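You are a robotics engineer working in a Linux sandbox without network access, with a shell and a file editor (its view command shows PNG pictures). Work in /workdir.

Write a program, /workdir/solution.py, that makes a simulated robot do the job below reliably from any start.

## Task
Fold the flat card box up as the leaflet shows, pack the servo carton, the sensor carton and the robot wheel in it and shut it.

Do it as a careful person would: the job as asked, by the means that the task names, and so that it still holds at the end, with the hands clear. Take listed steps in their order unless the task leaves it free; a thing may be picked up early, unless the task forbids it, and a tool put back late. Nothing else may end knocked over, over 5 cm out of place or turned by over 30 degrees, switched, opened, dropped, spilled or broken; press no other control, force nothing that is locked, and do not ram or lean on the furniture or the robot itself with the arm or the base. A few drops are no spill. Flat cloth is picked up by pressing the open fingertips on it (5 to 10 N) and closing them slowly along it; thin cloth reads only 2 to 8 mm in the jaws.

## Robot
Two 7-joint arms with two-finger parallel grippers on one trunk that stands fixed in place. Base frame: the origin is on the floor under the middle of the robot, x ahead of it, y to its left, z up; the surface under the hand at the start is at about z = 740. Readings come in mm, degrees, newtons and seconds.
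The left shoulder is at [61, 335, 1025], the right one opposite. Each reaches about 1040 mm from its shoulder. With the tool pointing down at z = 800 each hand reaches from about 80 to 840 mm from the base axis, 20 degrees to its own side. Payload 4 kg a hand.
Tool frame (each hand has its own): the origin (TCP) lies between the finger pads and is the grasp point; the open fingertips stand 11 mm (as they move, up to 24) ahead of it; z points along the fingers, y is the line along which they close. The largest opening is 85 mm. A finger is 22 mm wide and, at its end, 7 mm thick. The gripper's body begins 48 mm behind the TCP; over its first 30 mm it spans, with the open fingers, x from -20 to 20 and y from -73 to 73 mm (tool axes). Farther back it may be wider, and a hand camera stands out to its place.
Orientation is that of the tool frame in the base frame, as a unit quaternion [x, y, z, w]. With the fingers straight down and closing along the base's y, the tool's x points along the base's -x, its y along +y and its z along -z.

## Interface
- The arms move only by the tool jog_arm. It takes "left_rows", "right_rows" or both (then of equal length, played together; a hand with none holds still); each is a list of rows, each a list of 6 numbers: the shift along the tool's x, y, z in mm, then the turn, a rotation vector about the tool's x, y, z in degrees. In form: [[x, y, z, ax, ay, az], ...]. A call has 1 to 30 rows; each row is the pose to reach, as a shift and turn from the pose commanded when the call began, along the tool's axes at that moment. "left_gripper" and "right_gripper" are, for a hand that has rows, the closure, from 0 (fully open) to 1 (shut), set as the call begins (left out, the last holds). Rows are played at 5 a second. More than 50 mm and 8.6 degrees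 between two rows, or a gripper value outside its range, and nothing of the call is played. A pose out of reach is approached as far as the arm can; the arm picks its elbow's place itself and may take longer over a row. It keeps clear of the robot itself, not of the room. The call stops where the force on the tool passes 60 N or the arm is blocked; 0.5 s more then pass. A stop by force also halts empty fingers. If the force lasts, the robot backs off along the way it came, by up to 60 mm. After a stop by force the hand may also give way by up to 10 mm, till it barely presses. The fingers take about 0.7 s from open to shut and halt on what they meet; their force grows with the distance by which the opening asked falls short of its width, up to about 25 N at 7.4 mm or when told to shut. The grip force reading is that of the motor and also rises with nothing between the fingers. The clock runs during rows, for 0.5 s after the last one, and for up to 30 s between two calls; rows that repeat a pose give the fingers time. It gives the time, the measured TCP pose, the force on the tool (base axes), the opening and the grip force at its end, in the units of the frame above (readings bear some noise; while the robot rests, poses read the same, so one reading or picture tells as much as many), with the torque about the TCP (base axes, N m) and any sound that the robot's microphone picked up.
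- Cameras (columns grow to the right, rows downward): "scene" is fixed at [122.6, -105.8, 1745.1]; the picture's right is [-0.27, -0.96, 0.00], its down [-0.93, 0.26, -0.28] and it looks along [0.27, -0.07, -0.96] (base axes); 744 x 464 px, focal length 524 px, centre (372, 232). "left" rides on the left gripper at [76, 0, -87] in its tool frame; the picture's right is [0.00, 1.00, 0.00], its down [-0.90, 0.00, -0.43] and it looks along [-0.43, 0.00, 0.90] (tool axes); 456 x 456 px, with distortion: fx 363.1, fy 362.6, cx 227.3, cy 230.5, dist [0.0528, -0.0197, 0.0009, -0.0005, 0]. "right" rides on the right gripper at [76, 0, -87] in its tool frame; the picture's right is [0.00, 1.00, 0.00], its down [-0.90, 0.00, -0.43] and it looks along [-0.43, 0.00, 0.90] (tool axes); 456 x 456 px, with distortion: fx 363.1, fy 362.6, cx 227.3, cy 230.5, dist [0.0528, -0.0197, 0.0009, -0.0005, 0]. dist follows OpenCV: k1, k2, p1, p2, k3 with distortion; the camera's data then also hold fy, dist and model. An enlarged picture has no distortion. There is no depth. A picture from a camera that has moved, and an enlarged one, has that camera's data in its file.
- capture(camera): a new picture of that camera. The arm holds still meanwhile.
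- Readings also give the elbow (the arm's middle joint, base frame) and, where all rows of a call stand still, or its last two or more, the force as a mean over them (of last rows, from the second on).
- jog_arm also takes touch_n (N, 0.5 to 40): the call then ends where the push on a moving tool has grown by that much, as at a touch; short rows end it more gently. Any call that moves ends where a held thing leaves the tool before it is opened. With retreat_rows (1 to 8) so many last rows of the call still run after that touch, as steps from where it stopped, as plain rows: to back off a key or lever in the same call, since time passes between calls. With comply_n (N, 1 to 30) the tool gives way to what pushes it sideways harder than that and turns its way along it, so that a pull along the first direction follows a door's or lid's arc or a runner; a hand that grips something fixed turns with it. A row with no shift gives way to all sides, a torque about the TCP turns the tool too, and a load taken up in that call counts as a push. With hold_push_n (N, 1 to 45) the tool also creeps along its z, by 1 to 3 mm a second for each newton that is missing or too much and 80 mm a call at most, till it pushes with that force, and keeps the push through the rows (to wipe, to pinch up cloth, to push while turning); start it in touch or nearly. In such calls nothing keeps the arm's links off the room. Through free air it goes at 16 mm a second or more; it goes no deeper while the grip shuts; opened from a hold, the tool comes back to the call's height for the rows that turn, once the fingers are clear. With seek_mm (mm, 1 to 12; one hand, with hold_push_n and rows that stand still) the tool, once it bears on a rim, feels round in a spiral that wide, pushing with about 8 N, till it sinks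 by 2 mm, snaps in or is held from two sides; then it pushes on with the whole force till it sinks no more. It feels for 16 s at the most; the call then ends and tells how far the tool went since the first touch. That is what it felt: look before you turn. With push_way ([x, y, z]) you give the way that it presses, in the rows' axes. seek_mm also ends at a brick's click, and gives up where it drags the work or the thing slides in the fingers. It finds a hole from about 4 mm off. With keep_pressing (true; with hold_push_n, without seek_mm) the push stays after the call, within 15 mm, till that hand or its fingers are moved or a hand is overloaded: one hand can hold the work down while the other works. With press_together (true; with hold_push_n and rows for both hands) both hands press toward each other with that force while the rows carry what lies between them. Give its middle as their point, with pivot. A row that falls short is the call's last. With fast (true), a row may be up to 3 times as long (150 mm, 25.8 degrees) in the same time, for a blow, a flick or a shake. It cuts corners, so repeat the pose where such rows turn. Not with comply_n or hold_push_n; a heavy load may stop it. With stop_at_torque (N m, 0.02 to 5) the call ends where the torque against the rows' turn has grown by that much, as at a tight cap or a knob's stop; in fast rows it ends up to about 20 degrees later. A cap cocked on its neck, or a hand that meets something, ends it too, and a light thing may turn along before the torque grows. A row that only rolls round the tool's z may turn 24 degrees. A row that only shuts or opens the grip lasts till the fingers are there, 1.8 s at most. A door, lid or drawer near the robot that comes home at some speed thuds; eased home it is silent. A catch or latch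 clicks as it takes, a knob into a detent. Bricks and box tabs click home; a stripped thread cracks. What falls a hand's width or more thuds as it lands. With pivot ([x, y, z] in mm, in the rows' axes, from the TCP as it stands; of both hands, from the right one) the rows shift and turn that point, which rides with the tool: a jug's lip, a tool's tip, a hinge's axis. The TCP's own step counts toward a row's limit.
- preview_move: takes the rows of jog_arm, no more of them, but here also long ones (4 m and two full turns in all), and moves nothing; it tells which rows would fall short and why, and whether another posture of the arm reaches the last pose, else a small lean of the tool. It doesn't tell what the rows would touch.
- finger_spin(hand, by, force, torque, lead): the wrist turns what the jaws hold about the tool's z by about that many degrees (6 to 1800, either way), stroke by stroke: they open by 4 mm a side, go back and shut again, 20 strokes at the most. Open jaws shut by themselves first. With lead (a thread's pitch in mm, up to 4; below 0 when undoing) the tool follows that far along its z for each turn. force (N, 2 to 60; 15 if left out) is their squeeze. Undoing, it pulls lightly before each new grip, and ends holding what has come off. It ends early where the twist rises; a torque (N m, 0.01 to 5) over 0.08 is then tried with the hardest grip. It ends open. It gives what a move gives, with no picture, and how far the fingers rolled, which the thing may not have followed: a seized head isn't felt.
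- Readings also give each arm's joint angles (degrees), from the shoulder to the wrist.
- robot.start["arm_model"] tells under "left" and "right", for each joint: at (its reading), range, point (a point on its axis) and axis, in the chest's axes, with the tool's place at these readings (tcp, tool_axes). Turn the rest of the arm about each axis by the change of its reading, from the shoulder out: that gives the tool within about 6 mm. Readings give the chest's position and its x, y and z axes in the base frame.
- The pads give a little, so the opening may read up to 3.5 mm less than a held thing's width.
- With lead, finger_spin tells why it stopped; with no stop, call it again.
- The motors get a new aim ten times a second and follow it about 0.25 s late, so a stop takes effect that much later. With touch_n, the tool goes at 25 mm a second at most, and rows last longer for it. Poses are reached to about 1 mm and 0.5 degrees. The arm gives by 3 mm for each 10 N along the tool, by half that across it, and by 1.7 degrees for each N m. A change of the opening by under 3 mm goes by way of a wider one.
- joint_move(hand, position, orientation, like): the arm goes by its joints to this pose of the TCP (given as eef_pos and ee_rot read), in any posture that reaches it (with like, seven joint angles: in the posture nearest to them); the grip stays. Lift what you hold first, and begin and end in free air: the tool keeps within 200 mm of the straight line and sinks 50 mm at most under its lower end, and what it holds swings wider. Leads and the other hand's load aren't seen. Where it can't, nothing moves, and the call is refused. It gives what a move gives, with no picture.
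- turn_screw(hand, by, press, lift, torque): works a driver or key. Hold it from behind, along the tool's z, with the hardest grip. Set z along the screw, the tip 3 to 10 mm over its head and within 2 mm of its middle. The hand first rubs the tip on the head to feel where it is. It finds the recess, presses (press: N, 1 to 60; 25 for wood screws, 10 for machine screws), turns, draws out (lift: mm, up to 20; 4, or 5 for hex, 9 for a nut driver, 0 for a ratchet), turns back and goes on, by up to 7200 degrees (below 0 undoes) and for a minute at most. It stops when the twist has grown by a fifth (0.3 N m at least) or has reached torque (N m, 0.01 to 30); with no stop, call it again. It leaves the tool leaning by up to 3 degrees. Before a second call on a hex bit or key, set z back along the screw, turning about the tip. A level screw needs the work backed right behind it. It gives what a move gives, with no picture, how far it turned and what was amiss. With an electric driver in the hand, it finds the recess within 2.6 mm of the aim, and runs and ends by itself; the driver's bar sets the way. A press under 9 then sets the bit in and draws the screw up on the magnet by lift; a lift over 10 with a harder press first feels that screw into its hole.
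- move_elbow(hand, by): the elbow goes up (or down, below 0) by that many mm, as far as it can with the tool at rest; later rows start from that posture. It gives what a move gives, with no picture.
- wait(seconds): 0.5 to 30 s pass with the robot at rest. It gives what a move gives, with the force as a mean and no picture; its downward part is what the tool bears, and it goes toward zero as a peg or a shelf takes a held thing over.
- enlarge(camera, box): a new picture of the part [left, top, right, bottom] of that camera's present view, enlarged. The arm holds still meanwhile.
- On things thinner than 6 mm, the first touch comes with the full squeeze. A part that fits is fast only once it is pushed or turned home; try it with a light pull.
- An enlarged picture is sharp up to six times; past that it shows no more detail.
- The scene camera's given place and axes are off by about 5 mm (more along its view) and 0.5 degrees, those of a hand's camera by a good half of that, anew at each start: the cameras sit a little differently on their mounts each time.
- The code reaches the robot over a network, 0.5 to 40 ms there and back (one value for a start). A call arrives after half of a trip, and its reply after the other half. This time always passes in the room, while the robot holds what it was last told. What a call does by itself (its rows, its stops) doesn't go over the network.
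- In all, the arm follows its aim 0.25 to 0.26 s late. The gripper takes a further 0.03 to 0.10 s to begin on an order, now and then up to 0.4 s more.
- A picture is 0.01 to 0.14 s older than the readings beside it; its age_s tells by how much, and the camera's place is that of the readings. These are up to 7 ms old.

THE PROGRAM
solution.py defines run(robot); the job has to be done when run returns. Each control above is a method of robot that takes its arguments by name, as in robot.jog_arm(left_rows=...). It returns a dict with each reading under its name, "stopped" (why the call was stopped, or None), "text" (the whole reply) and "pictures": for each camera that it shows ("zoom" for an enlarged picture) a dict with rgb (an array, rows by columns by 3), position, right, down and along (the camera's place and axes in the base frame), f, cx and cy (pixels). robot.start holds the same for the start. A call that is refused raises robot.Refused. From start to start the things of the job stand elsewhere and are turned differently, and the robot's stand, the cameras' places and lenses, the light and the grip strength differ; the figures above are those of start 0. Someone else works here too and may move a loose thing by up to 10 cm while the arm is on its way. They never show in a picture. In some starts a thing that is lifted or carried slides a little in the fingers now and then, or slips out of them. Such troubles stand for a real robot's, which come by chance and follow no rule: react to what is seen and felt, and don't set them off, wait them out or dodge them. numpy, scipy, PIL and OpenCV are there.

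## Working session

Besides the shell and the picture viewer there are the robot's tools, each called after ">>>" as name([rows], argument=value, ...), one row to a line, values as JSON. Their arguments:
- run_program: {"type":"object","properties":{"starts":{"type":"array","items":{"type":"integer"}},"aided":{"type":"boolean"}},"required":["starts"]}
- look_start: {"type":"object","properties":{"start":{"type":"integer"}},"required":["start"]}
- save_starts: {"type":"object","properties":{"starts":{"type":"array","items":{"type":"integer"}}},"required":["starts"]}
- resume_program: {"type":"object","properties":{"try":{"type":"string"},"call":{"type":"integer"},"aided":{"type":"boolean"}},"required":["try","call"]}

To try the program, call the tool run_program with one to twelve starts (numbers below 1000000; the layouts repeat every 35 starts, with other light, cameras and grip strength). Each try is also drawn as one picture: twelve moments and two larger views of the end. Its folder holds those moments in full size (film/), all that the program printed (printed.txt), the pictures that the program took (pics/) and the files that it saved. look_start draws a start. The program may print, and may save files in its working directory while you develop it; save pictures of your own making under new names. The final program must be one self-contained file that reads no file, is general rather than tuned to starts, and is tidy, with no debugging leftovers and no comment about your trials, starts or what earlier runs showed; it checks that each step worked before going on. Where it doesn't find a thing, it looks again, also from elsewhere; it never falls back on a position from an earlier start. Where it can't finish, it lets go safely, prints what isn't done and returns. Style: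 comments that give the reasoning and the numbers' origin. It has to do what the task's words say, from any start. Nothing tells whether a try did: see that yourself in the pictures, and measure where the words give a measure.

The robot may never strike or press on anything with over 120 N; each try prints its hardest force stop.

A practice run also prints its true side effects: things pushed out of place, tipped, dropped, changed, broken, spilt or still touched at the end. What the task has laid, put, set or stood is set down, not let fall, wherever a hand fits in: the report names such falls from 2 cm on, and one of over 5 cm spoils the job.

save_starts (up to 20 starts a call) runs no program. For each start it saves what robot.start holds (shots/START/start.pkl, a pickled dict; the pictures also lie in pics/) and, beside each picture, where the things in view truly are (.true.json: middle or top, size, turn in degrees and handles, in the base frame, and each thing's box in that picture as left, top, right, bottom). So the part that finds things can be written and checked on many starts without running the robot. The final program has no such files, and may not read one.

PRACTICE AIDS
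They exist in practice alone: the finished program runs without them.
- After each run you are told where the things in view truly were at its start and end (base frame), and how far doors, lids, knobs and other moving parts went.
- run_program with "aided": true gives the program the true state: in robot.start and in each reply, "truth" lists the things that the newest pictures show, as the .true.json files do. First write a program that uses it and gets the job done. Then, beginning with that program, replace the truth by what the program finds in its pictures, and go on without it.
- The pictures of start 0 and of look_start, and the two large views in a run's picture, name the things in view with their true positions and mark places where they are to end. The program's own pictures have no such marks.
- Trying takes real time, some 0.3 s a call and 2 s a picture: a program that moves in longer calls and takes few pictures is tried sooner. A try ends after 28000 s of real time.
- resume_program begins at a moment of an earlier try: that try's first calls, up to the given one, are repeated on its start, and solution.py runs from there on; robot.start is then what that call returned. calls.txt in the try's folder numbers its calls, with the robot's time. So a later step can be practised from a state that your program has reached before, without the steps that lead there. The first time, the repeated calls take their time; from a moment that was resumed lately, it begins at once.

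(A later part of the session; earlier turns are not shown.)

```bash
cd /workdir; cat p/d_arms.py p/e_plan.py
```

```text
# ---------------------------------------------------------------- the arms

TIP = 24.0         # the shut fingertips stand this far ahead of the TCP
TIP_HALF = 11.0    # and are twice this long along the tool's x
OPENING = 85.0
WRIST = 310.0      # the wrist's middle lies this far behind the TCP
REACH = (272, 712)  # span of the wrist from the shoulder: elbow limit and full stretch, less a margin

# How the arm gives under load, fitted to commanded and measured poses: rad per N mm at each joint,
# mm per N along the tool's axes, and rad per N mm at the tool (the task's 1.7 degrees per N m).
JOINT_GIVE = 1e-6 * vec(0.95, 1.05, 1.0, 0.8, 1.05, 1.6, 0.0)
TOOL_GIVE = vec(0.19, 0.19, 0.29)
TOOL_TWIST = 28.5e-6

# Where a point of the tool is to be, the tool's axes, that point (tool frame), and the force that
# is expected on it there.
Spot = namedtuple("Spot", "place axes point load", defaults=(np.zeros(3), np.zeros(3)))


def fingertips_ahead(width):
    """How far the fingertips stand ahead of the TCP; each finger swings on a link of 57 mm."""
    return TIP + 57.15 * (np.sqrt(1 - (width / 114.3 - 0.103) ** 2) - 0.9947)


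def pointing_down(camera, lean=(0, 0)):
    """Tool axes with the camera on this side, and the top leaning by (x, y) degrees."""
    x = vec(*camera, 0)
    axes = np.column_stack([x, np.cross((0, 0, -1), x), (0, 0, -1)])
    return turn((-lean[1], lean[0], 0), np.hypot(*lean)) @ axes if np.any(lean) else axes


def rotation_between(axes, other):
    """Rotation vector from one set of axes to another, in the axes of the first."""
    return Rotation.from_matrix(axes.T @ other).as_rotvec()


class Hand:
    """One arm: its kinematics, its latest readings, and the pose it was last told to take."""

    def __init__(self, name, start):
        model, chest = start["arm_model"][name], np.array(start["chest position"])
        self.name = name
        self.model_angles, self.limits = np.array(model["at"]), np.array(model["range"])
        self.pivots, self.hinges = np.array(model["point"]) + chest, np.array(model["axis"], float)
        self.model_tool = np.array(model["tcp"]) + chest, Rotation.from_matrix(np.array(model["tool_axes"]).T).as_matrix()
        self.shoulder = self.pivots[1]
        self.read(start)
        self.aim = self.pose

    def read(self, reply):
        name = self.name
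        self.pose = np.array(reply[f"{name}_eef_pos"]), Rotation.from_quat(reply[f"{name}_ee_rot"]).as_matrix()
        self.force = np.array(reply.get(f"{name}_mean force", reply[f"{name}_ft_force"]))
        self.width = reply[f"{name}_gripper_width"]
        self.angles = np.array(reply[f"{name}_joint angles"])

    def forward(self, angles):
        """The tool's place and axes at these joint angles, and the Jacobian there."""
        rotation, shift, pivots, hinges = np.eye(3), np.zeros(3), [], []
        for pivot, hinge, angle in zip(self.pivots, self.hinges, angles - self.model_angles):
            pivots.append(rotation @ pivot + shift)
            hinges.append(rotation @ hinge)
            rotation = rotation @ turn(hinge, angle)
            shift = pivots[-1] - rotation @ pivot
        place = rotation @ self.model_tool[0] + shift
        return place, rotation @ self.model_tool[1], np.vstack([np.cross(hinges, place - pivots).T, np.transpose(hinges)])

    def solve(self, angles, place, axes):
        """Joint angles for a pose, found from these with the third joint left as it is; or None."""
        scale = vec(1, 1, 1, 300, 300, 300)  # a radian counts as much as 300 mm
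        for _ in range(40):
            at, at_axes, jacobian = self.forward(angles)
            error = scale * np.r_[place - at, at_axes @ rotation_between(at_axes, axes)]
            if np.linalg.norm(error) < 0.3:
                return angles
            jacobian = scale[:, None] * jacobian * (np.arange(7) != 2)
            step = np.degrees(jacobian.T @ np.linalg.solve(jacobian @ jacobian.T + 100 * np.eye(6), error))
            angles = angles + step * min(1, 15 / abs(step).max())
        return None

    def posture(self, place, axes):
        """Joint angles with the elbow up and a little outward, which leaves room for the other arm."""
        side = 1 if self.name == "left" else -1
        wrist = place - WRIST * axes[:, 2] - self.shoulder
        swing = np.degrees(np.arctan2(-side * wrist[1], wrist[0]))
        roll = wrap(-np.degrees(np.arctan2(side * axes[1, 0], axes[0, 0])) - swing)
        best = (-np.inf, None)
        for elbow in (-20, -35, -5, -50, 10):
            angles = self.solve(vec(swing + 0.6 * elbow, 40, elbow, 85, -0.6 * elbow, 55, roll), place, axes)
            if angles is not None:
                angles[6] = wrap(angles[6])
                margin = np.minimum(angles - self.limits[:, 0], self.limits[:, 1] - angles)
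                if margin[3] > 0 and np.delete(margin, 3).min() > 15:  # the elbow's bend is not free
                    return angles
                if margin.min() > best[0]:
                    best = (margin.min(), angles)
        return best[1]

    def upright(self, place, camera_yaw):
        """Tool axes pointing down, leaning just enough to keep the wrist within its reach."""
        outward = place[:2] - self.shoulder[:2]
        span, rise = np.linalg.norm(outward), place[2] + WRIST - self.shoulder[2]
        shift = np.clip(span, *np.sqrt(np.maximum(np.square(REACH) - rise ** 2, 0))) - span
        return pointing_down(heading(camera_yaw), outward / span * np.degrees(shift / WRIST))

    def command_for(self, spot):
        """The pose to command so that the tool, giving under the spot's load, comes to the spot."""
        place = spot.place - spot.axes @ spot.point
        if not spot.load.any():
            return place, spot.axes
        angles = self.solve(self.angles, place, spot.axes)
        jacobian = self.forward(self.angles if angles is None else angles)[2]
        wrench = np.r_[spot.load, np.cross(spot.axes @ spot.point, spot.load)]
        give = jacobian @ (JOINT_GIVE * (jacobian.T @ wrench))
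        give += np.r_[spot.axes @ (TOOL_GIVE * (spot.load @ spot.axes)), TOOL_TWIST * wrench[3:]]
        return place - give[:3], Rotation.from_rotvec(-give[3:]).as_matrix() @ spot.axes


class Arms:
    """Moves both hands through spots of the base frame, and takes pictures."""

    def __init__(self, robot):
        self.robot = robot
        self.hands = {name: Hand(name, robot.start) for name in ("left", "right")}
        self.mounts = {camera: np.zeros(6) for camera in ("left", "right", "scene")}
        self.heard = ""

    def __getitem__(self, name):
        return self.hands[name]

    def call(self, control, **arguments):
        try:
            reply = getattr(self.robot, control)(**arguments)
        except self.robot.Refused as refusal:
            raise Snag(f"{control} was refused: {refusal}") from None
        if "left_eef_pos" in reply:
            for hand in self.hands.values():
                hand.read(reply)
        self.heard += str(reply.get("heard", ""))
        return reply

    def view(self, camera):
        return View(self.call("capture", camera=camera)["pictures"][camera], camera, self.mounts[camera])

    def swing(self, name, spot):
        """Go by the joints. Long turns by rows let the posture drift into a joint's limit."""
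        hand = self.hands[name]
        place, axes = hand.command_for(spot)
        angles = hand.posture(place, axes)
        if angles is None:
            raise Snag(f"the {name} hand cannot reach {place.round()}")
        reply = self.call("joint_move", hand=name, position=place.tolist(),
                          orientation=Rotation.from_matrix(axes).as_quat().tolist(), like=angles.tolist())
        hand.aim = hand.pose if reply["stopped"] else (place, axes)
        if reply["stopped"]:
            raise Snag(reply["stopped"])

    def move(self, speed=200.0, dwell=0.0, width=None, touch=None, carrying=False, **ways):
        """Lead each named hand through its list of spots, in step, at up to speed mm/s.

        width is the opening for those hands. Gives True if the move ended early at a touch.
        """
        paths = {name: [self.hands[name].aim] for name in ways}
        for leg in range(max(map(len, ways.values()))):
            ends = {name: self.hands[name].command_for(way[min(leg, len(way) - 1)]) for name, way in ways.items()}
            legs = {name: (*paths[name][-1], place - paths[name][-1][0], rotation_between(paths[name][-1][1], axes))
                    for name, (place, axes) in ends.items()}
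            # Rows come five a second and may turn 8.6 degrees; 6 leaves room to go on after a stop.
            count = max(max(np.linalg.norm(shift) * 5 / speed, np.degrees(np.linalg.norm(spin)) / 6, 1)
                        for _, _, shift, spin in legs.values())
            for share in np.linspace(0, 1, int(np.ceil(count)) + 1)[1:]:
                for name, (place, axes, shift, spin) in legs.items():
                    paths[name].append((place + shift * share, axes @ Rotation.from_rotvec(spin * share).as_matrix()))
        paths = {name: path[1:] + path[-1:] * round(dwell * 5) for name, path in paths.items()}
        options = {} if touch is None else {"touch_n": touch}
        if width is not None:
            options.update({f"{name}_gripper": 1 - width / OPENING for name in ways})
        return self.play(paths, options, carrying)

    def play(self, paths, options, carrying):
        stops = 0
        while any(paths.values()):
            rows = {}
            for name, path in paths.items():
                place, axes = self.hands[name].aim
                rows[f"{name}_rows"] = [np.r_[(p - place) @ axes, np.degrees(rotation_between(axes, a))].tolist()
                                        for p, a in path[:30]]
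            reply = self.call("jog_arm", **rows, **options)
            stop, played = reply["stopped"], 30
            for name, path in paths.items():
                hand = self.hands[name]
                hand.aim = hand.pose if stop else path[:30][-1]
                if f"{name} hand out of reach" in reply["text"] and np.linalg.norm(hand.aim[0] - hand.pose[0]) > 4:
                    hand.aim = hand.pose
                    raise Snag(f"the {name} hand fell short")
            if stop and "as much as was asked" in stop:
                return True
            if stop:
                # Card that slides between open fingers is reported like a dropped thing: go on.
                stops += 1
                if carrying or "left the tool" not in stop or stops > 3:
                    raise Snag(stop)
                row = re.search(r"row (\d+)", stop)
                played = int(row.group(1)) - 1 if row else 0
            paths = {name: path[played:] for name, path in paths.items()}
        return False

    def lift(self, height, *names):
        """Raise the hands straight up until their TCPs are at least this far over the table."""
        aims = {name: self.hands[name].aim for name in names or self.hands}
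        ways = {name: [Spot(vec(*place[:2], TABLE_Z + height), axes)]
                for name, (place, axes) in aims.items() if place[2] < TABLE_Z + height - 2}
        if ways:
            self.move(speed=150, **ways)


# ---------------------------------------------------------------- where to work and to set things down

BLANK_MIDDLE = (0.0, 60.0)
BLANK_RIM = np.concatenate([samples[::2, 0, :2] for samples in EDGE_SAMPLES.values()] + FLAT_BLANK)
SLIDE_SPREAD = 110.0  # fingertips this far from the middle are on card however the blank is turned

# Places of the box frame that the folding needs. Wrists: (x, y, height) at each hand's extremes.
WRISTS = {"left": [(165, 0, 334), (-150, -100, 356), (0, -420, 255), (150, 215, 334), (-60, 0, 334),
                   (55, 205, 534), (0, 110, 500)],
          "right": [(-165, 0, 334), (-116, 0, 534), (150, 100, 356), (-150, 215, 334), (25, 350, 334),
                    (0, 295, 277)]}
PRESSED = [(75, 65), (-75, 65), (75, -65), (-75, -65), (0, -120), (55, 215), (-55, 215)]
LIFTED_EDGES = [(144.7, 0), (-144.7, 0), (0, -FRONT_EDGE), (131.7, 215), (-131.7, 215), (25, 332.5)]
# The far hand's camera reaches 258 mm out, but 100 mm up, where the leaflet has leaned 45 mm back.
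HAND_ROOM = [(-215, -45), (-215, 45), (-202, 170), (-202, 260), (-180, -110), (-180, 110), (25, 380)]
FINGER_ROOM = [rectangle(-172, 172, -16, 16), rectangle(-160, 160, 199, 231), rectangle(-16, 41, -222, 360)]

# Outline of the gripper's body and camera in the tool's (x, y), from the task's figures.
HAND_OUTLINE = [(20, 73), (-20, 73), (-20, -73), (20, -73), (-48, 0), (70, 48), (70, -48), (100, 25), (100, -25)]
FINGER_THICKNESS = 13.0
GRASP_SLACK = 14.0  # the jaws open this much wider than a part: five times the error of sight
GRASP_YAWS = (-170, 110)  # the left hand can turn its camera through these without unwinding its wrist


def part_outline(name, pose=(0, 0, 0)):
    length, width, _ = PARTS[name]
    if name == WHEEL:
        return placed(heading(np.arange(0, 360, 20)).T * length / 2, pose)
    return placed(edge_samples(rectangle(-length / 2, length / 2, -width / 2, width / 2), 8.0)[:, 0, :2], pose)


def jaws_outline(name, pose=(0, 0, 0)):
    """What the open fingers cover when they take a part across its width."""
    half = (PARTS[name][1] + GRASP_SLACK) / 2 + FINGER_THICKNESS
    return placed(rectangle(-TIP_HALF, TIP_HALF, -half, half), pose)


class Table:
    """Maps of the table: how far each cell lies inside its edges, and how far from foreign things."""

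    def __init__(self, views, box, parts):
        own = box.outlines() + [np.insert(part_outline(name, pose), 2, TABLE_Z + z, axis=1)
                                for name, pose in parts.items() for z in np.linspace(0, PARTS[name][2], 4)]
        green, bare = np.zeros(MAP_SHAPE, np.uint8), np.zeros(MAP_SHAPE, bool)
        for view in views:
            green |= view.from_above(view.table) > 0.9
            # Shrinking each view's free part keeps thin leads on the map though the views differ a little.
            free = view.table | cv2.dilate(view.silhouette(own), np.ones((13, 13), np.uint8))
            bare |= view.from_above(cv2.erode(free, np.ones((5, 5), np.uint8))) > 0.9
        _, labels, stats, _ = cv2.connectedComponentsWithStats(cv2.morphologyEx(green, cv2.MORPH_OPEN, np.ones((3, 3), np.uint8)))
        cells = MAP_POINTS[(labels > 0) & (stats[labels, cv2.CC_STAT_AREA] > 300)]
        if not len(cells):
            raise Snag("the table is not in sight")
        top = on_map([cv2.convexHull(cells.astype(np.float32))[:, 0]])  # the hull spans what covers it
        self.inside = distance_to(~top) - distance_to(top)
        foreign = cv2.morphologyEx(((self.inside > 20) & ~bare).astype(np.uint8), cv2.MORPH_OPEN, np.ones((3, 3), np.uint8))
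        # A wall with a ledge stands behind the table, so its back 80 mm are out of bounds too.
        back = (self.inside < 80) & (np.gradient(cv2.blur(self.inside, (5, 5)), CELL, axis=1) < -0.6)
        blocked = (foreign > 0) | back
        self.room = distance_to(blocked)
        # Up to this x the left hand can turn any way: its outline reaches 103 mm from its axis.
        self.aisle = MAP_POINTS[blocked & (MAP_POINTS[..., 1] > -250)][:, 0].min(initial=900) - 110

    def work_flaws(self, poses, arms):
        """By how many mm in all the box at these poses misses what the folding needs."""
        flaws = excess(20 - read_map(self.inside, placed(PRESSED, poses)))
        flaws += excess(5 - read_map(self.room, placed(HAND_ROOM, poses))) * 3
        flaws += excess(20 - read_map(self.room, placed(BLANK_RIM[::12], poses)))
        # A finger lifts an edge from the table's level, so the table's own edge must not be just there.
        inside = read_map(self.inside, placed(LIFTED_EDGES, poses))
        flaws += excess(np.minimum(14 - inside, inside + 18))
        for name, wrists in WRISTS.items():
            wrists, shoulder = np.array(wrists, float), arms[name].shoulder
            span = np.hypot(np.linalg.norm(placed(wrists[:, :2], poses) - shoulder[:2], axis=-1), TABLE_Z + wrists[:, 2] - shoulder[2])
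            flaws += excess(REACH[0] - span) + excess(span - REACH[1])
        return flaws

    def work_places(self, arms):
        """Poses for the box, best first: square to the robot, its floor midway between the shoulders."""
        poses = np.stack(np.meshgrid(np.arange(320, 580, 6.0), np.arange(-60, 90, 6.0), np.arange(140, 221, 4.0)), -1).reshape(-1, 3)
        # The flaws at nearby poses count too, as the blank is slid only to within a few mm.
        flaws = sum(self.work_flaws(poses + (dx, dy, 0), arms) for dx, dy in ((6, 0), (-6, 0), (0, 6), (0, -6))) / 4
        cost = flaws + 0.3 * abs(poses[:, 2] - 180) + 0.05 * abs(poses[:, 1] - 10) + 0.02 * abs(poses[:, 0] - 400)
        chosen = []
        for pose in poses[np.argsort(cost)[:600]]:
            if all(np.linalg.norm(pose[:2] - other[:2]) > 15 for other in chosen):
                chosen.append(pose)
        return chosen

    def slide_step(self, pose, goal):
        """The next stretch of a slide: the poses on it, and the two fingertips' places on the blank."""
        def middle(of):
            return placed([BLANK_MIDDLE], of)[0]

        shift, spin = middle(goal) - middle(pose), wrap(goal[2] - pose[2])
        most = min(1, 40 / max(abs(spin), 1), 250 / max(np.linalg.norm(shift), 1))
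        least_room = min(20, read_map(self.room, placed(BLANK_RIM, pose)).min())
        options = []
        for share in most * vec(1, 0.6, 0.3, 0):
            # The fingertips stay side by side as seen from the robot, one for each arm.
            tips = BLANK_MIDDLE + np.outer((1, -1), heading(90 - spin * share / 2 - pose[2])) * SLIDE_SPREAD
            for detour in range(0 if share else 40, 200, 10):  # toward the robot, away from the leaflet
                along = np.linspace(0, 1, 12)[:, None]
                yaws = pose[2] + spin * share * along
                middles = middle(pose) + (shift * share - (detour, 0)) * along
                poses = np.hstack([placed([np.negative(BLANK_MIDDLE)], np.hstack([middles, yaws]))[:, 0], yaws])
                flaw = excess(least_room - read_map(self.room, placed(BLANK_RIM, poses)).min(axis=1))
                flaw += excess(25 - read_map(self.inside, placed(tips, poses)).min(axis=1))
                options.append((10 * flaw + detour + 200 * (1 - share / most), poses, tips))
        return min(options, key=lambda option: option[0])[1:]

    def swept(self, pose, goal):
        """Distance to all that the blank passes over on its way, and that the fingers need there."""
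        outlines = [placed(outline, goal) for outline in FLAT_BLANK + FINGER_ROOM]
        for _ in range(12):
            poses, _ = self.slide_step(pose, goal)
            outlines += [placed(outline, pose) for pose in poses for outline in FLAT_BLANK]
            pose = poses[-1]
            if np.allclose(pose[:2], goal[:2], atol=1) and abs(wrap(pose[2] - goal[2])) < 1:
                break
        return distance_to(cv2.morphologyEx(on_map(outlines).astype(np.uint8), cv2.MORPH_CLOSE, np.ones((5, 5), np.uint8)) > 0)

    def grasp_flaws(self, name, poses, parts):
        """By how many mm the hand, at a part (x, y, yaw of the camera), comes too near other things."""
        others = distance_to(on_map([part_outline(other, pose) for other, pose in parts.items() if other != name]))
        jaws = jaws_outline(name)
        flaws = excess(8 - read_map(others, placed(np.concatenate([jaws, jaws * (1, 0.75)]), poses)))
        for share in (0, 0.33, 0.67):  # and on its way out to the aisle
            on_way = np.array(poses, float)
            on_way[..., 0] -= share * np.maximum(on_way[..., 0] - self.aisle, 0)
            flaws += excess(12 - read_map(self.room, placed(HAND_OUTLINE, on_way)))
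        return flaws

    def best_grasp(self, name, parts):
        """The camera's yaw for taking a part across its width, and that grasp's flaws."""
        x, y, yaw = parts[name]
        yaws = np.arange(-150.0, 91, 15) if name == WHEEL else wrap(vec(yaw, yaw + 180))
        poses = np.array([(x, y, yaw) for yaw in yaws if GRASP_YAWS[0] <= yaw <= GRASP_YAWS[1]])
        flaws = self.grasp_flaws(name, poses, parts)
        best = np.argmin(flaws + 0.01 * abs(abs(poses[:, 2]) - 90))  # it is packed at a yaw of +-90
        return poses[best, 2], flaws[best]

    def parking(self, name, parts, swept, shoulder):
        """A pose for a part that is clear of the blank and can be taken again, and its flaws."""
        cells = MAP_POINTS[::2, ::2][((self.inside > 28) & (swept > 28) & (self.room > 28))[::2, ::2]]
        cells = cells[np.linalg.norm(cells - shoulder[:2], axis=1) < REACH[1] + 30]
        if not len(cells):
            return None, np.inf
        poses = np.concatenate([np.insert(cells, 2, yaw, axis=1) for yaw in range(-150, 91, 30)])
        taken = distance_to(on_map([outline(other, pose) for other, pose in parts.items() if other != name
                                    for outline in (part_outline, jaws_outline)]))
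        rim = placed(part_outline(name), poses)
        flaws = self.grasp_flaws(name, poses, parts)
        for distances, margin in ((self.inside, 12), (swept, 20), (self.room, 12), (taken, 8)):
            flaws += np.maximum(margin - read_map(distances, rim).min(axis=1), 0) * 2
        # Filling the room from its far left leaves most for the next part; full stretch is second best.
        span = np.linalg.norm(poses[:, :2] - shoulder[:2], axis=1)
        best = np.argmin(flaws - 0.01 * (poses[:, 0] + poses[:, 1]) + 0.05 * np.maximum(span - 670, 0))
        return poses[best], flaws[best]

    def next_in_the_way(self, parts, swept):
        """Of the parts that the blank or the fingers would meet, the one that is easiest to take."""
        names = [name for name, pose in parts.items() if read_map(swept, part_outline(name, pose)).min() < 12]
        return min(names, key=lambda name: self.best_grasp(name, parts)[1], default=None)

    def choose_work_place(self, pose, parts, arms):
        """The best of the work places that leave room for the parts."""
        options = []
        for goal in self.work_places(arms)[:8]:
            swept, after, flaws = self.swept(pose, goal), dict(parts), self.work_flaws(goal, arms)
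            for _ in parts:
                name = self.next_in_the_way(after, swept)
                if name and flaws < np.inf:
                    after[name], flaw = self.parking(name, after, swept, arms["left"].shoulder)
                    flaws += flaw
                    if after[name] is None:
                        break
            options.append((flaws + 2 * len(options), goal))
            if flaws < 4:
                break
        return min(options, key=lambda option: option[0])[1]
```

```bash
cd /workdir; cat w/e5.py; echo ------; cat w/e8.py
```

```text
def N(l=0): return tool((-1,0),(l,0))
def Fa(l=0): return tool((-1,0),(-l,0))
def carry(x,name,to,az=None):
    b=x.b; t=x.T[name]; a=(t['yaw']+90)%180-90 if 'wheel' not in name else 0
    p=V(*t['centre'][:2],740+27); U=V(0,0,70)
    jmove(b,'left',p+U,down(a)); b.go('left',p,grip=0,step=20,hold=1); b.go('left',grip=1,hold=2); print(name,b.last['left_gripper_width'])
    q=V(*to,740+27); R=down(90 if az is None else az)
    b.play({'left':b.route('left',[(p+U,down(a)),(q+U,R),(q+U/5,R)])}); b.go('left',q,step=5,hold=1)
    b.go('left',grip=0.1,hold=2); b.play({'left':b.route('left',[(q+U,R),(V(450,q[1],860),R)])})
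NEAR=tool((1,0)); FAR=tool((-1,0))
def slide(x,to,yaw):
    b=x.b
    x.jm('right',(0,215,60),FAR); x.jm('left',(0,-110,60),NEAR)
    x.mv(left=[((0,-110,12),NEAR)],right=[((0,215,12),FAR)],grip={'left':1,'right':1},hold=1)
    x.mv(left=[((0,-110,-5),NEAR)],right=[((0,215,-5),FAR)],step=6,hold=1)
    x.set({'centre':to,'yaw':yaw})
    x.mv(left=[((0,-110,-5),NEAR)],right=[((0,215,-5),FAR)],step=6,hold=2); x.sh('slid')
    x.mv(left=[((0,-110,75),NEAR)],right=[((0,215,75),FAR)]); x.ang('slid',upd=True)
def press(x,h,xy,R,F=35):
    x.pt[h]=V(0,0,24); z=-12
    x.mv(**{h:[((*xy,14),R)]})
    for i in range(3):
        x.mv(**{h:[((*xy,z),R)]},step=7,hold=2); f=x.F(h)[2]
        if abs(f-F)<5: break
        z-=np.clip((F-f)*0.5,-8,8)
    x.sh('press %.0f'%z,[h])
def fold(x,h,hinge,u,L,over,zo=24,H=14,dwell=20):
    u=V(*u); hinge=V(*hinge); x.pt[h]=V(-11,0,24); U=V(*u,0)
    def at(e,z,l=0): return ((*(hinge+u*e),z),tool(u,u*l))
    def mv(pts,**k): return x.mv(**{h:[at(*p) for p in pts]},**k)
    mv([(L+6,75),(L+6,8)],hold=1); pre=12
    mv([(L+6,-2),(L-pre,-2)],step=5,hold=2)
    for i in range(3):
        f=x.F(h)@U; x.sh('sq %.1f'%pre)
        if f>H-2: break
        pre+=np.clip((H-f)*0.9,0,6); mv([(L-pre,-2)],hold=2)
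    shift=(x.tip(h)[:2]-hinge)@u-L
    mv([(L*cs(a)[0]-pre,L*cs(a)[1]) for a in (4,10,20,30)]+[(L*cs(40)[0]-pre+2,L*cs(40)[1])],step=3,hold=2); x.sh('up'); x.ang()
    hinge=hinge+u*shift
    mv([(L*cs(25)[0],L*cs(25)[1]),(L+6,12),(L+6,3),(L-6,3)],step=7)
    mv([(L*cs(a)[0]-6,L*cs(a)[1]-10,l) for a,l in((25,2),(35,5),(45,10))]+[(0,zo,10)],step=5,hold=1); x.sh('90'); x.ang()
    c,s=cs(over); r=L-8
    mv([(r*cs(a)[0]+1.5*cs(a)[1]-2,min(1.5+r*cs(a)[1]-1.5*cs(a)[0],zo+(a-90)/3),10) for a in np.linspace(100,over,6)],step=6,hold=dwell); x.sh('over'); x.ang()
    mv([(0,zo+8,10),(25,zo+8,10),(25,75,0)],step=15); x.ang('rel',upd=True)
def sides(x):
    x.mv(left=[((160,0,75),NEAR)],right=[((-60,0,75),FAR)]); press(x,'right',(-60,0),FAR)
    fold(x,'left',(91.5,0),(1,0),53.2,OVER)
    x.pt['left']=V(0,0,24); x.mv(left=[((60,0,75),NEAR)],right=[((-60,0,75),FAR)]); press(x,'left',(60,0),NEAR)
    fold(x,'right',(-91.5,0),(-1,0),53.2,OVER)
    x.mv(left=[((60,0,75),NEAR)])
    x.pt={h:V(0,0,24) for h in x.pt}
def ears(x,h,sy,R):
    for sx in (1,-1):
        def at(a,z=22,r=38):
            c,s=cs(a); d=V(-sx*s,sy*c); n=V(sx*c,sy*s)
            return ((*(V(sx*93,sy*78.2)+r*d+n*(1.5+13*abs(c)+11*abs(s))),z),R)
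        x.mv(**{h:[at(-70,80),at(-70)]},step=25)
        x.mv(**{h:[at(a) for a in range(-55,171,15)]},step=12,hold=10); x.sh('ear',[h]); x.ang()
        x.mv(**{h:[at(a) for a in range(140,59,-20)]+[at(60,80)]},step=25)
RF=tool((0,-1)); RB=tool((0,1)); RH=tool((0,1),(0,25))
def allears(x):
    R=tool((0,-1),(0,-15))
    x.jm('right',(0,150,100),RB); x.jm('left',(0,-110,90),R)
    press(x,'left',(0,-110),R,25)
    ears(x,'right',1,RB)
    x.mv(left=[((0,-130,80),RF)],right=[((0,60,80),RH)])
    press(x,'right',(0,50),RH)
    ears(x,'left',-1,RF)
    x.ang('ears',('scene','left','right'),upd=True)
def prefix(robot):
    x=X(robot); b=x.b
    jmove(b,'right',V(450,-450,1000),down(0))
    carry(x,'servo carton',(645,125)); carry(x,'sensor carton',(725,115))
    slide(x,(370,40),180); sides(x); allears(x)
    return x
def run(robot): prefix(robot)
------
OVER=165
def front(x):
    b=x.b; h='left'; u=V(0,-1); hinge=V(0,-81.5); L=110.5; x.pt[h]=V(-11,0,24); on='fw wt iw ls rs lfe rfe'
    def at(e,z,l=0): return ((*(hinge+u*e),z),tool(u,u*l))
    def mv(pts,**k): return x.mv(**{h:[at(*p) for p in pts]},**k)
    b.truth(('scene',)); pre=9
    mv([(L+6,80),(L+6,8)],hold=1)
    mv([(L+6,-1),(L-pre,-1)],step=5,hold=2); now(x,'sq',on)
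    mv([(L*cs(a)[0]-pre,L*cs(a)[1]) for a in (4,10,20,30)]+[(L*cs(40)[0]-pre+2,L*cs(40)[1])],step=5,hold=2); now(x,'up',on)
    mv([(L*cs(25)[0],L*cs(25)[1]),(L+6,20),(L+6,5)],step=10); now(x,'off',on)
    mv([(L-6,5)]+[(L*cs(a)[0]-5,L*cs(a)[1]-15,l) for a,l in((20,2),(30,5),(45,10),(60,10),(75,10))]+[(0,93,5)],step=8,hold=1); now(x,'90',on)
    for pts in ([(-15,91,0),(-32,86,0)],[(-42,76,0)],[(-48,66,0)],[(-52,56,0)],[(-54,46,0)],[(-54,36,0)],[(-50,26,0)]):
        mv(pts,step=5,hold=1); now(x,'roll',on)
        if x.F(h)[2]>20: break
    x.ang('end',('scene','left','right'))
def run(robot):
    x=prefix(robot); front(x)
def repush(x):
    x.pt['left']=V(0,0,24)
    for sx in (1,-1):
        P=lambda e,z:((sx*(106+e),-45,z),RF)
        x.mv(left=[P(20,80),P(20,32)],step=25); x.mv(left=[P(-6,32)],step=6,hold=3); now(x,'push','ls rs lfe rfe')
        x.mv(left=[P(20,32),P(20,80)],step=15); now(x,'off','ls rs lfe rfe')
def run(robot):
    x=prefix(robot); x.b.truth(); repush(x); front(x)
def lock(x):
    h='left'; u=V(0,-1); hinge=V(0,-81.5); on='fw wt iw ls rs lfe rfe'
    def at(e,z,l=0): return ((*(hinge+u*e),z),tool(u,u*l))
    def mv(pts,**k): return x.mv(**{h:[at(*p) for p in pts]},**k)
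    for p in ((-51,16),(-47,6),(-38,6),(-32,9),(-27,13),(-23,18),(-19,23),(-16,28)):
        r=mv([p],step=4,hold=1); now(x,'lock',on)
        if x.F(h)[1]>27: break
    mv([(-42,20),(-42,90)],step=10); x.ang('end',('scene','left','right'))
def run(robot):
    x=prefix(robot); x.b.truth(); repush(x); front(x); lock(x)
def pinch(x):
    h='left'; on='fw wt iw ls rs lfe rfe'; x.ang('pre',upd=True)
    def D(y,z,l,w):
        x.pt[h]=V(0,-w/2,ahead(max(w,10))); return ((0,y,z),tool((-1,0),(0,-l)))
    x.mv(left=[D(-70,120,0,58)],grip={h:1-58/85})
    x.mv(left=[D(-160,90,30,58),D(-150,50,52,58),D(-122,36,52,58)]); x.b.truth(('scene','left')); now(x,'in',on)
    for pts,w in (([(-100,40,50),(-79,42,50)],52),([(-79,45,45)],36),([(-79,43,20)],36),([(-79,30,17)],36),([(-79,20,10)],33),([(-80,10,4)],34),([(-81,4,0)],34),([(-81,4,0)],34)):
        x.mv(left=[D(*p,w) for p in pts],grip={h:1-w/85},step=6,turn=5,hold=1); now(x,'w%d'%w,on)
    for y,z in ((-72,6),(-78,9),(-82,12),(-85,14),(-85,14),(-85,8),(-80,4)): x.mv(left=[D(y,z,0,0)],grip={h:1},step=3,hold=4); now(x,'shut',on)
    x.mv(left=[D(-78,7,0,0)],grip={h:1-(x.b.last['left_gripper_width']+20)/85},hold=3); now(x,'open',on)
    x.mv(left=[D(-78,100,0,0)]); x.ang('end',('scene','left','right'),upd=True)
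def run(robot):
    x=prefix(robot); x.b.truth(); repush(x); front(x); lock(x); pinch(x)
def seat(x):
    h='left'; on='fw wt iw ls rs'; x.pt[h]=V(0,0,24); R=tool((-1,0))
    x.mv(left=[((0,-75,75),R)],grip={h:1},hold=2)
    for z in (56,50,44,38,32): x.mv(left=[((0,-75,z),R)],step=4,hold=3); now(x,'seat',on)
    x.mv(left=[((0,-75,90),R)],step=10,hold=3); x.ang('end',('scene','left','right'),upd=True)
def run(robot):
    x=prefix(robot); x.b.truth(); repush(x); front(x); lock(x); pinch(x); seat(x)
```

```bash
cd /workdir; cat w/e9.py; echo ------; cat w/lib.py; echo -----; cat w/tape.py; cat w/mk.sh
```

```text
def fold2(x,h,hinge,u,L,over,on,zo=24,H=14,dwell=15):
    u=V(*u); hinge=V(*hinge); x.pt[h]=V(-11,0,24); U=V(*u,0)
    def at(e,z,l=0): return ((*(hinge+u*e),z),tool(u,u*l))
    def mv(pts,**k): return x.mv(**{h:[at(*p) for p in pts]},**k)
    mv([(L+6,75),(L+6,8)],hold=1); pre=13; x.b.truth(('scene',h))
    mv([(L+6,-1),(L-pre,-1)],step=5,hold=2); now(x,'sq',on,(h,))
    mv([(L*cs(a)[0]-pre,L*cs(a)[1]) for a in (4,10,20,30)]+[(L*cs(40)[0]-pre+2,L*cs(40)[1])],step=3,hold=2); now(x,'up',on,(h,))
    mv([(L*cs(25)[0],L*cs(25)[1]),(L+6,12),(L+6,3),(L-6,3)],step=7); now(x,'off',on,(h,))
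    mv([(L*cs(a)[0]-6,L*cs(a)[1]-10,l) for a,l in((25,2),(35,5),(45,10))]+[(0,zo,10)],step=5,hold=1); now(x,'90',on,(h,))
    r=L-8
    mv([(r*cs(a)[0]+1.5*cs(a)[1]-2,min(1.5+r*cs(a)[1]-1.5*cs(a)[0],zo+(a-90)/3),min(10,(180-a)/3)) for a in np.linspace(100,over,7)],step=6,hold=dwell); now(x,'over',on,(h,))
    mv([(-15,zo+8,10),(10,zo+8,10),(30,zo+8,10),(30,75,0)],step=15); now(x,'rel',on,(h,)); x.pt[h]=V(0,0,24)

def tray(t,y,z):
    c,s=cs(t); y-=81.5; z-=1.5
    return 81.5+y*c+z*s,1.5-y*s+z*c
def back(x):
    x.pt={h:V(0,0,24) for h in x.pt}; on='bw lid lbe rbe'; R=tool((0,1),(0,35))
    x.mv(right=[((0,55,75),RH),((0,110,75),R)]); press(x,'right',(0,103),R)
    h='left'; x.pt[h]=V(-11,0,24); P=lambda t,e:((0,*tray(t,-83-e,22)),RF)
    x.jm(h,(0,-100,90),RF); x.mv(left=[P(0,8)]); x.b.truth()
    x.mv(left=[P(0,-6)],step=5,hold=1); now(x,'sq',on)
    for tt in ((3,8,15,22,30),(40,50,60),(70,80,88,92)):
        x.mv(left=[P(t,-6) for t in tt],step=12,hold=2); now(x,'arc',on)
    x.mv(left=[P(t,-6) for t in (92,92,92,92,85,75,65,55,47)]+[P(47,25)],step=15); x.ang('rel',('scene','left'))
    x.pt[h]=V(0,0,24)
    x.mv(right=[((0,130,40),R),((0,200,75),RB),((-55,215,75),FAR)]); press(x,'right',(-55,215),FAR); x.ang('lid',('scene','right'))
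def wings(x):
    x.jm('left',(140,150,190),NEAR); x.mv(left=[((140,215,75),NEAR)])
    fold2(x,'left',(87.3,215),(1,0),44.4,180,'rlw lid bw')
    x.mv(right=[((-55,215,75),FAR),((-140,215,75),FAR)]); x.mv(left=[((55,205,75),NEAR)]); press(x,'left',(55,205),NEAR)
    fold2(x,'right',(-87.3,215),(-1,0),44.4,180,'llw lid bw')
    x.mv(right=[((-140,300,110),FAR)]); x.jm('right',(20,350,110),RB)
    fold2(x,'right',(20,287.7),(0,1),44.8,120,'lf lid bw')
    x.mv(left=[((55,205,75),NEAR),((55,150,200),NEAR)]); x.jm('left',(0,-10,200),RF); x.ang('end',('scene','left','right'))
def lower(x):
    h='left'; on='bw lid'
    x.mv(right=[((0,200,90),RB)]); press(x,'right',(0,200),RB,15); x.b.truth(('scene','left'))
    x.mv(left=[((0,*tray(t,-79,57)),RF) for t in (45,35,28,20,10,0)]+[((0,-79,48),RF)],step=15,hold=1); now(x,'down',on)
    x.mv(right=[((0,200,130),RB)],step=12,hold=1); now(x,'lid',on)
    x.mv(left=[((0,-79,130),RF)],step=12,hold=2); x.ang('end',('scene','left','right'),upd=True)
def run(robot):
    x=prefix(robot); x.b.truth(); repush(x); front(x); lock(x); pinch(x); seat(x); back(x); wings(x); lower(x)
def lower(x):
    on='bw lid'; x.pt['right']=V(11,0,24); x.pt['left']=V(0,0,24)
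    Rp=lambda a,e=0:((0,81.5+115*cs(a)[0],3+e+115*cs(a)[1]),RB)
    Lp=lambda t,e=0:((0,tray(t,-80,57)[0],tray(t,-80,57)[1]+e),RF)
    x.mv(right=[Rp(0,80),Rp(0,1)],left=[Lp(31,30),Lp(31,8)],step=20); x.b.truth(('scene','left'))
    x.mv(right=[Rp(a) for a in (0,7,14,21,27)],left=[Lp(27-a) for a in (0,7,14,21,27)],step=10,hold=1); now(x,'down',on,('left','right'))
    x.mv(right=[Rp(27,20),Rp(27,120)],left=[Lp(0),Lp(0,70)],step=15); x.ang('end',('scene','left','right'),upd=True)
def lidpt(lam,r,e=0):
    c,s=cs(lam); return 81.5-r*c+(1.5+e)*s,54.7+r*s+(1.5+e)*c
def close(x):
    on='bw lid lf llw rlw ls rs'; hs=('left','right'); RL=tool((0,-1),(0,-40)); RR=tool((0,1),(0,25)); RT=tool((0,-1),(0,-15))
    x.pt={'left':V(11,0,24),'right':V(-11,0,24)}
    def C(b,e=0):
        c,s=cs(b); return ((0,81.5+207*c-15*cs(25)[1]+e,1.5+207*s-15*cs(25)[0]),RR)
    x.mv(left=[((0,-78,80),RL),((0,-78,62),RL)],right=[((0,290,220),RR),C(24,20)])
    x.mv(left=[((0,-78,45),RL)],step=6,hold=1); x.b.truth(('scene','right')); now(x,'hold',on,hs)
    x.mv(right=[C(b,-3) for b in (26,35,45,55,65)],step=15,hold=1); now(x,'65',on,hs)
    x.mv(right=[((0,81.5+r*cs(b)[0]+1.5,1.5+r*cs(b)[1]),RR) for b,r in ((72,175),(80,155),(90,135))],step=12,hold=1); now(x,'90',on,hs)
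    for pts in (((75,75),(60,65)),((48,55),(35,48))):
        x.mv(right=[((0,*lidpt(*p)),RR) for p in pts],step=8,hold=1); now(x,'lid',on,hs)
    x.mv(left=[((0,-82,66),RL),((0,-135,100),RL)],step=12); x.pt['left']=V(-11,0,24); now(x,'free',on,hs)
    x.mv(left=[((0,-110,105),RT)],right=[((0,*lidpt(20,45)),RR)],step=8,hold=1); now(x,'20',on,hs)
    for p in ((-80,97),(-70,88),(-61,84)):
        x.mv(left=[((0,*p),RT)],step=6,hold=1); now(x,'tuck',on,hs)
    x.mv(left=[((0,-65,64),RT)],right=[((0,*lidpt(7,45)),RR)],step=4,hold=1); now(x,'in',on,hs)
    x.mv(left=[((0,-85,70),RT),((0,-85,120),RT),((0,-50,110),RT)],step=12); now(x,'off',on,hs)
    x.mv(left=[((0,-50,52),RT)],right=[((0,*lidpt(-4,45)),RR)],step=8,hold=8); now(x,'shut',on,hs)
    x.mv(left=[((0,-50,70),RT),((0,-80,140),RT)],right=[((0,45,70),RR),((0,80,140),RR)],step=15,hold=5); x.ang('end',('scene','left','right'),upd=True)
def run(robot):
    x=prefix(robot); x.b.truth(); repush(x); front(x); lock(x); pinch(x); seat(x); back(x); wings(x); lower(x); close(x)
------
import numpy as np, cv2, pickle, time
from scipy.spatial.transform import Rotation as Rot
np.set_printoptions(precision=1,suppress=True,linewidth=200)
V=lambda *a: np.array(a,float)
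def unit(v): v=np.asarray(v,float); return v/np.linalg.norm(v)
def rot(axis,deg): return Rot.from_rotvec(unit(axis)*np.radians(deg)).as_matrix()
def frame(z,x):
    z=unit(z); x=unit(np.asarray(x,float)-z*np.dot(x,z)); return np.c_[x,np.cross(z,x),z]
def down(az): return frame([0,0,-1],[np.cos(np.radians(az)),np.sin(np.radians(az)),0])
class Bot:
    def __init__(s,robot):
        s.r=robot; s.last=robot.start; s.cmd={h:s.pose(h) for h in ('left','right')}; s.n=0
    def pose(s,h): return V(*s.last[h+'_eef_pos']),Rot.from_quat(s.last[h+'_ee_rot']).as_matrix()
    def force(s,h): return V(*s.last[h+'_ft_force'])
    def call(s,name,**k):
        r=getattr(s.r,name)(**k); s.n+=1
        if 'left_eef_pos' in r: s.last=r
        return r
    def play(s,paths,grip={},**kw):
        n=max(len(p) for p in paths.values())
        paths={h:p+[p[-1]]*(n-len(p)) for h,p in paths.items()}
        for i in range(0,n,30):
            a=dict(kw)
            for h,p in paths.items():
                p0,R0=s.cmd[h]
                a[h+'_rows']=[[float(v) for v in np.r_[R0.T@(q-p0),np.degrees(Rot.from_matrix(R0.T@R).as_rotvec())]] for q,R in p[i:i+30]]
                if h in grip: a[h+'_gripper']=grip[h]
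            r=s.call('jog_arm',**a)
            for h,p in paths.items(): s.cmd[h]=p[i:i+30][-1]
            if extra(r): print('   >>',[e[:170] for e in extra(r)])
            if 'out of reach' in r['text'] or 'blocked' in r['text']: raise Exception(str((r['left_joint angles'],r['right_joint angles'])))
            if r['stopped']:
                for h in paths: s.cmd[h]=s.pose(h)
                break
        return r
    def line(s,a,b,step=45,turn=8,n=1):
        (p,R),(q,Q)=a,b; w=Rot.from_matrix(R.T@Q).as_rotvec()
        n=max(n,int(np.ceil(max(np.linalg.norm(q-p)/step,np.degrees(np.linalg.norm(w))/turn))))
        return [(p+(q-p)*k/n,R@Rot.from_rotvec(w*k/n).as_matrix()) for k in range(1,n+1)]
    def route(s,h,way,step=45,turn=8):
        out=[];a=s.cmd[h]
        for b in way: out+=s.line(a,b,step,turn); a=b
        return out
    def go(s,h,p=None,R=None,step=45,grip=None,hold=0,**kw):
        p=s.cmd[h][0] if p is None else V(*p); R=s.cmd[h][1] if R is None else R
        return s.play({h:s.route(h,[(p,R)],step)+[(p,R)]*hold},{} if grip is None else {h:grip},**kw)
    def show(s,h,tag=''):
        p,R=s.pose(h); q,Q=s.cmd[h]
        print(tag,h,'t',s.last['time'],'p',p,'err',p-q,np.degrees(Rot.from_matrix(R@Q.T).as_rotvec()),'F',s.force(h),'w',s.last[h+'_gripper_width'])
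    def truth(s,cams=('scene',)):
        d={}
        for c in cams:
            r=s.r.capture(camera=c); s.n+=1
            for t in r.get('truth',[]): d[t['name'].replace('flat card box ','')]=t
        return d
    def angles(s,tag='',cams=('scene',)):
        d=s.truth(cams); b=d.get('flat card box')
        print(tag,'n',s.n,{k:t['now'] for k,t in d.items() if 'now' in t}, b and (b['centre'],b['yaw'],b['tilt']))
        return d
class Arm:
    def __init__(s,start,h):
        m=start['arm_model'][h]; s.h=h
        s.at=V(*m['at']); s.lim=np.array(m['range']); s.pt=np.array(m['point'])+start['chest position']
        s.ax=np.array([unit(a) for a in m['axis']]); s.tcp=V(*m['tcp'])+start['chest position']
        s.R=Rot.from_matrix(np.array(m['tool_axes']).T).as_matrix()
        s.K=[np.array([[0,-a[2],a[1]],[a[2],0,-a[0]],[-a[1],a[0],0]]) for a in s.ax]
    def fk(s,q):
        R=np.eye(3); t=np.zeros(3); P=np.zeros((7,3)); A=np.zeros((7,3))
        for i,d in enumerate(np.radians(q-s.at)):
            P[i]=R@s.pt[i]+t; A[i]=R@s.ax[i]
            Ri=np.eye(3)+np.sin(d)*s.K[i]+(1-np.cos(d))*s.K[i]@s.K[i]
            R=R@Ri; t=P[i]-R@s.pt[i]
        return R@s.tcp+t,R@s.R,P,A
    def best(s,p,R):
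        sg=1 if s.h=='left' else -1
        w=p-R[:,2]*310-s.pt[1]; j1=np.degrees(np.arctan2(-sg*w[1],w[0])); az=np.degrees(np.arctan2(sg*R[1,0],R[0,0]))
        out=[]
        for j3 in (-20,-35,-5,-50,10):
            q=V(j1+j3*0.6,40,j3,85,-j3*0.6,55,(-az-j1+180)%360-180)
            for k in range(40):
                t,Q,P,A=s.fk(q)
                e=np.r_[p-t,300*Rot.from_matrix(R@Q.T).as_rotvec()]
                if np.linalg.norm(e)<0.3: break
                J=np.r_[np.cross(A,t-P).T,300*A.T]; J[:,2]=0
                d=np.degrees(J.T@np.linalg.solve(J@J.T+100*np.eye(6),e)); q+=d*min(1,15/abs(d).max())
            else: continue
            q[6]=(q[6]+180)%360-180
            m=np.minimum(q-s.lim[:,0],s.lim[:,1]-q).min()
            if m>15: return q
            out.append((m,q))
        return max(out,key=lambda o:o[0])[1]
def jmove(b,h,p,R,like=None):
    if like is None: like=Arm(b.r.start,h).best(p,R)
    r=b.call('joint_move',hand=h,position=[float(v) for v in p],orientation=[float(v) for v in Rot.from_matrix(R).as_quat()],like=[float(v) for v in like])
    b.cmd[h]=(p,R)
    if extra(r): print('jm',extra(r))
    return r
def extra(r):
    return [l for l in r['text'].split('\n') if not l.startswith(('time','chest','left_eef','right_eef','left_ee','right_ee','left_ft','right_ft','left_grip','right_grip','left_joint','right_joint','left_elbow','right_elbow','left joints','right joints','left_mean','right_mean','truth','left_still','right_still','stops so far'))]
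-----

import pickle as _pk, traceback as _tb
class _Tape:
    def __init__(s,robot):
        s.r=robot; s.Refused=robot.Refused; s.log=[]; s.old=[]
        s.start=robot.start
        if _RESUME:
            st,old=_pk.load(open('/workdir/runs/%s/tape.pkl'%_RESUME[0],'rb')); s.start=st; s.old=old[:_RESUME[1]]
    def __getattr__(s,name):
        def f(**k):
            i=len(s.log)
            if i<len(s.old):
                if s.old[i][0]!=name: print('TAPE MISMATCH',i+1,s.old[i][0],name)
                r=s.old[i][2]
                if i==len(s.old)-1: _QUIET[0]=False
            else: r=getattr(s.r,name)(**k)
            s.log.append((name,k,r)); _N[0]=len(s.log); return r
        return f
_N=[0]
_QUIET=[bool(_RESUME)]
import builtins as _bi
def print(*a,**k):
    if not _QUIET[0]: _bi.print('#%d'%_N[0],*a,**k)
_run=run
def run(robot):
    t=_Tape(robot)
    try: _run(t)
    except Exception: _bi.print(_tb.format_exc()[-1200:])
    finally: _pk.dump((t.start,t.log),open('tape.pkl','wb'))
#!/bin/bash
# mk.sh "files" [try call]
cd /workdir
if [ -n "$2" ]; then R="_RESUME=('$2',$3)"; else R="_RESUME=None"; fi
(cat $1; echo; echo $R; cat w/tape.py) > solution.py
python3 -c "import ast;ast.parse(open('solution.py').read())"
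```

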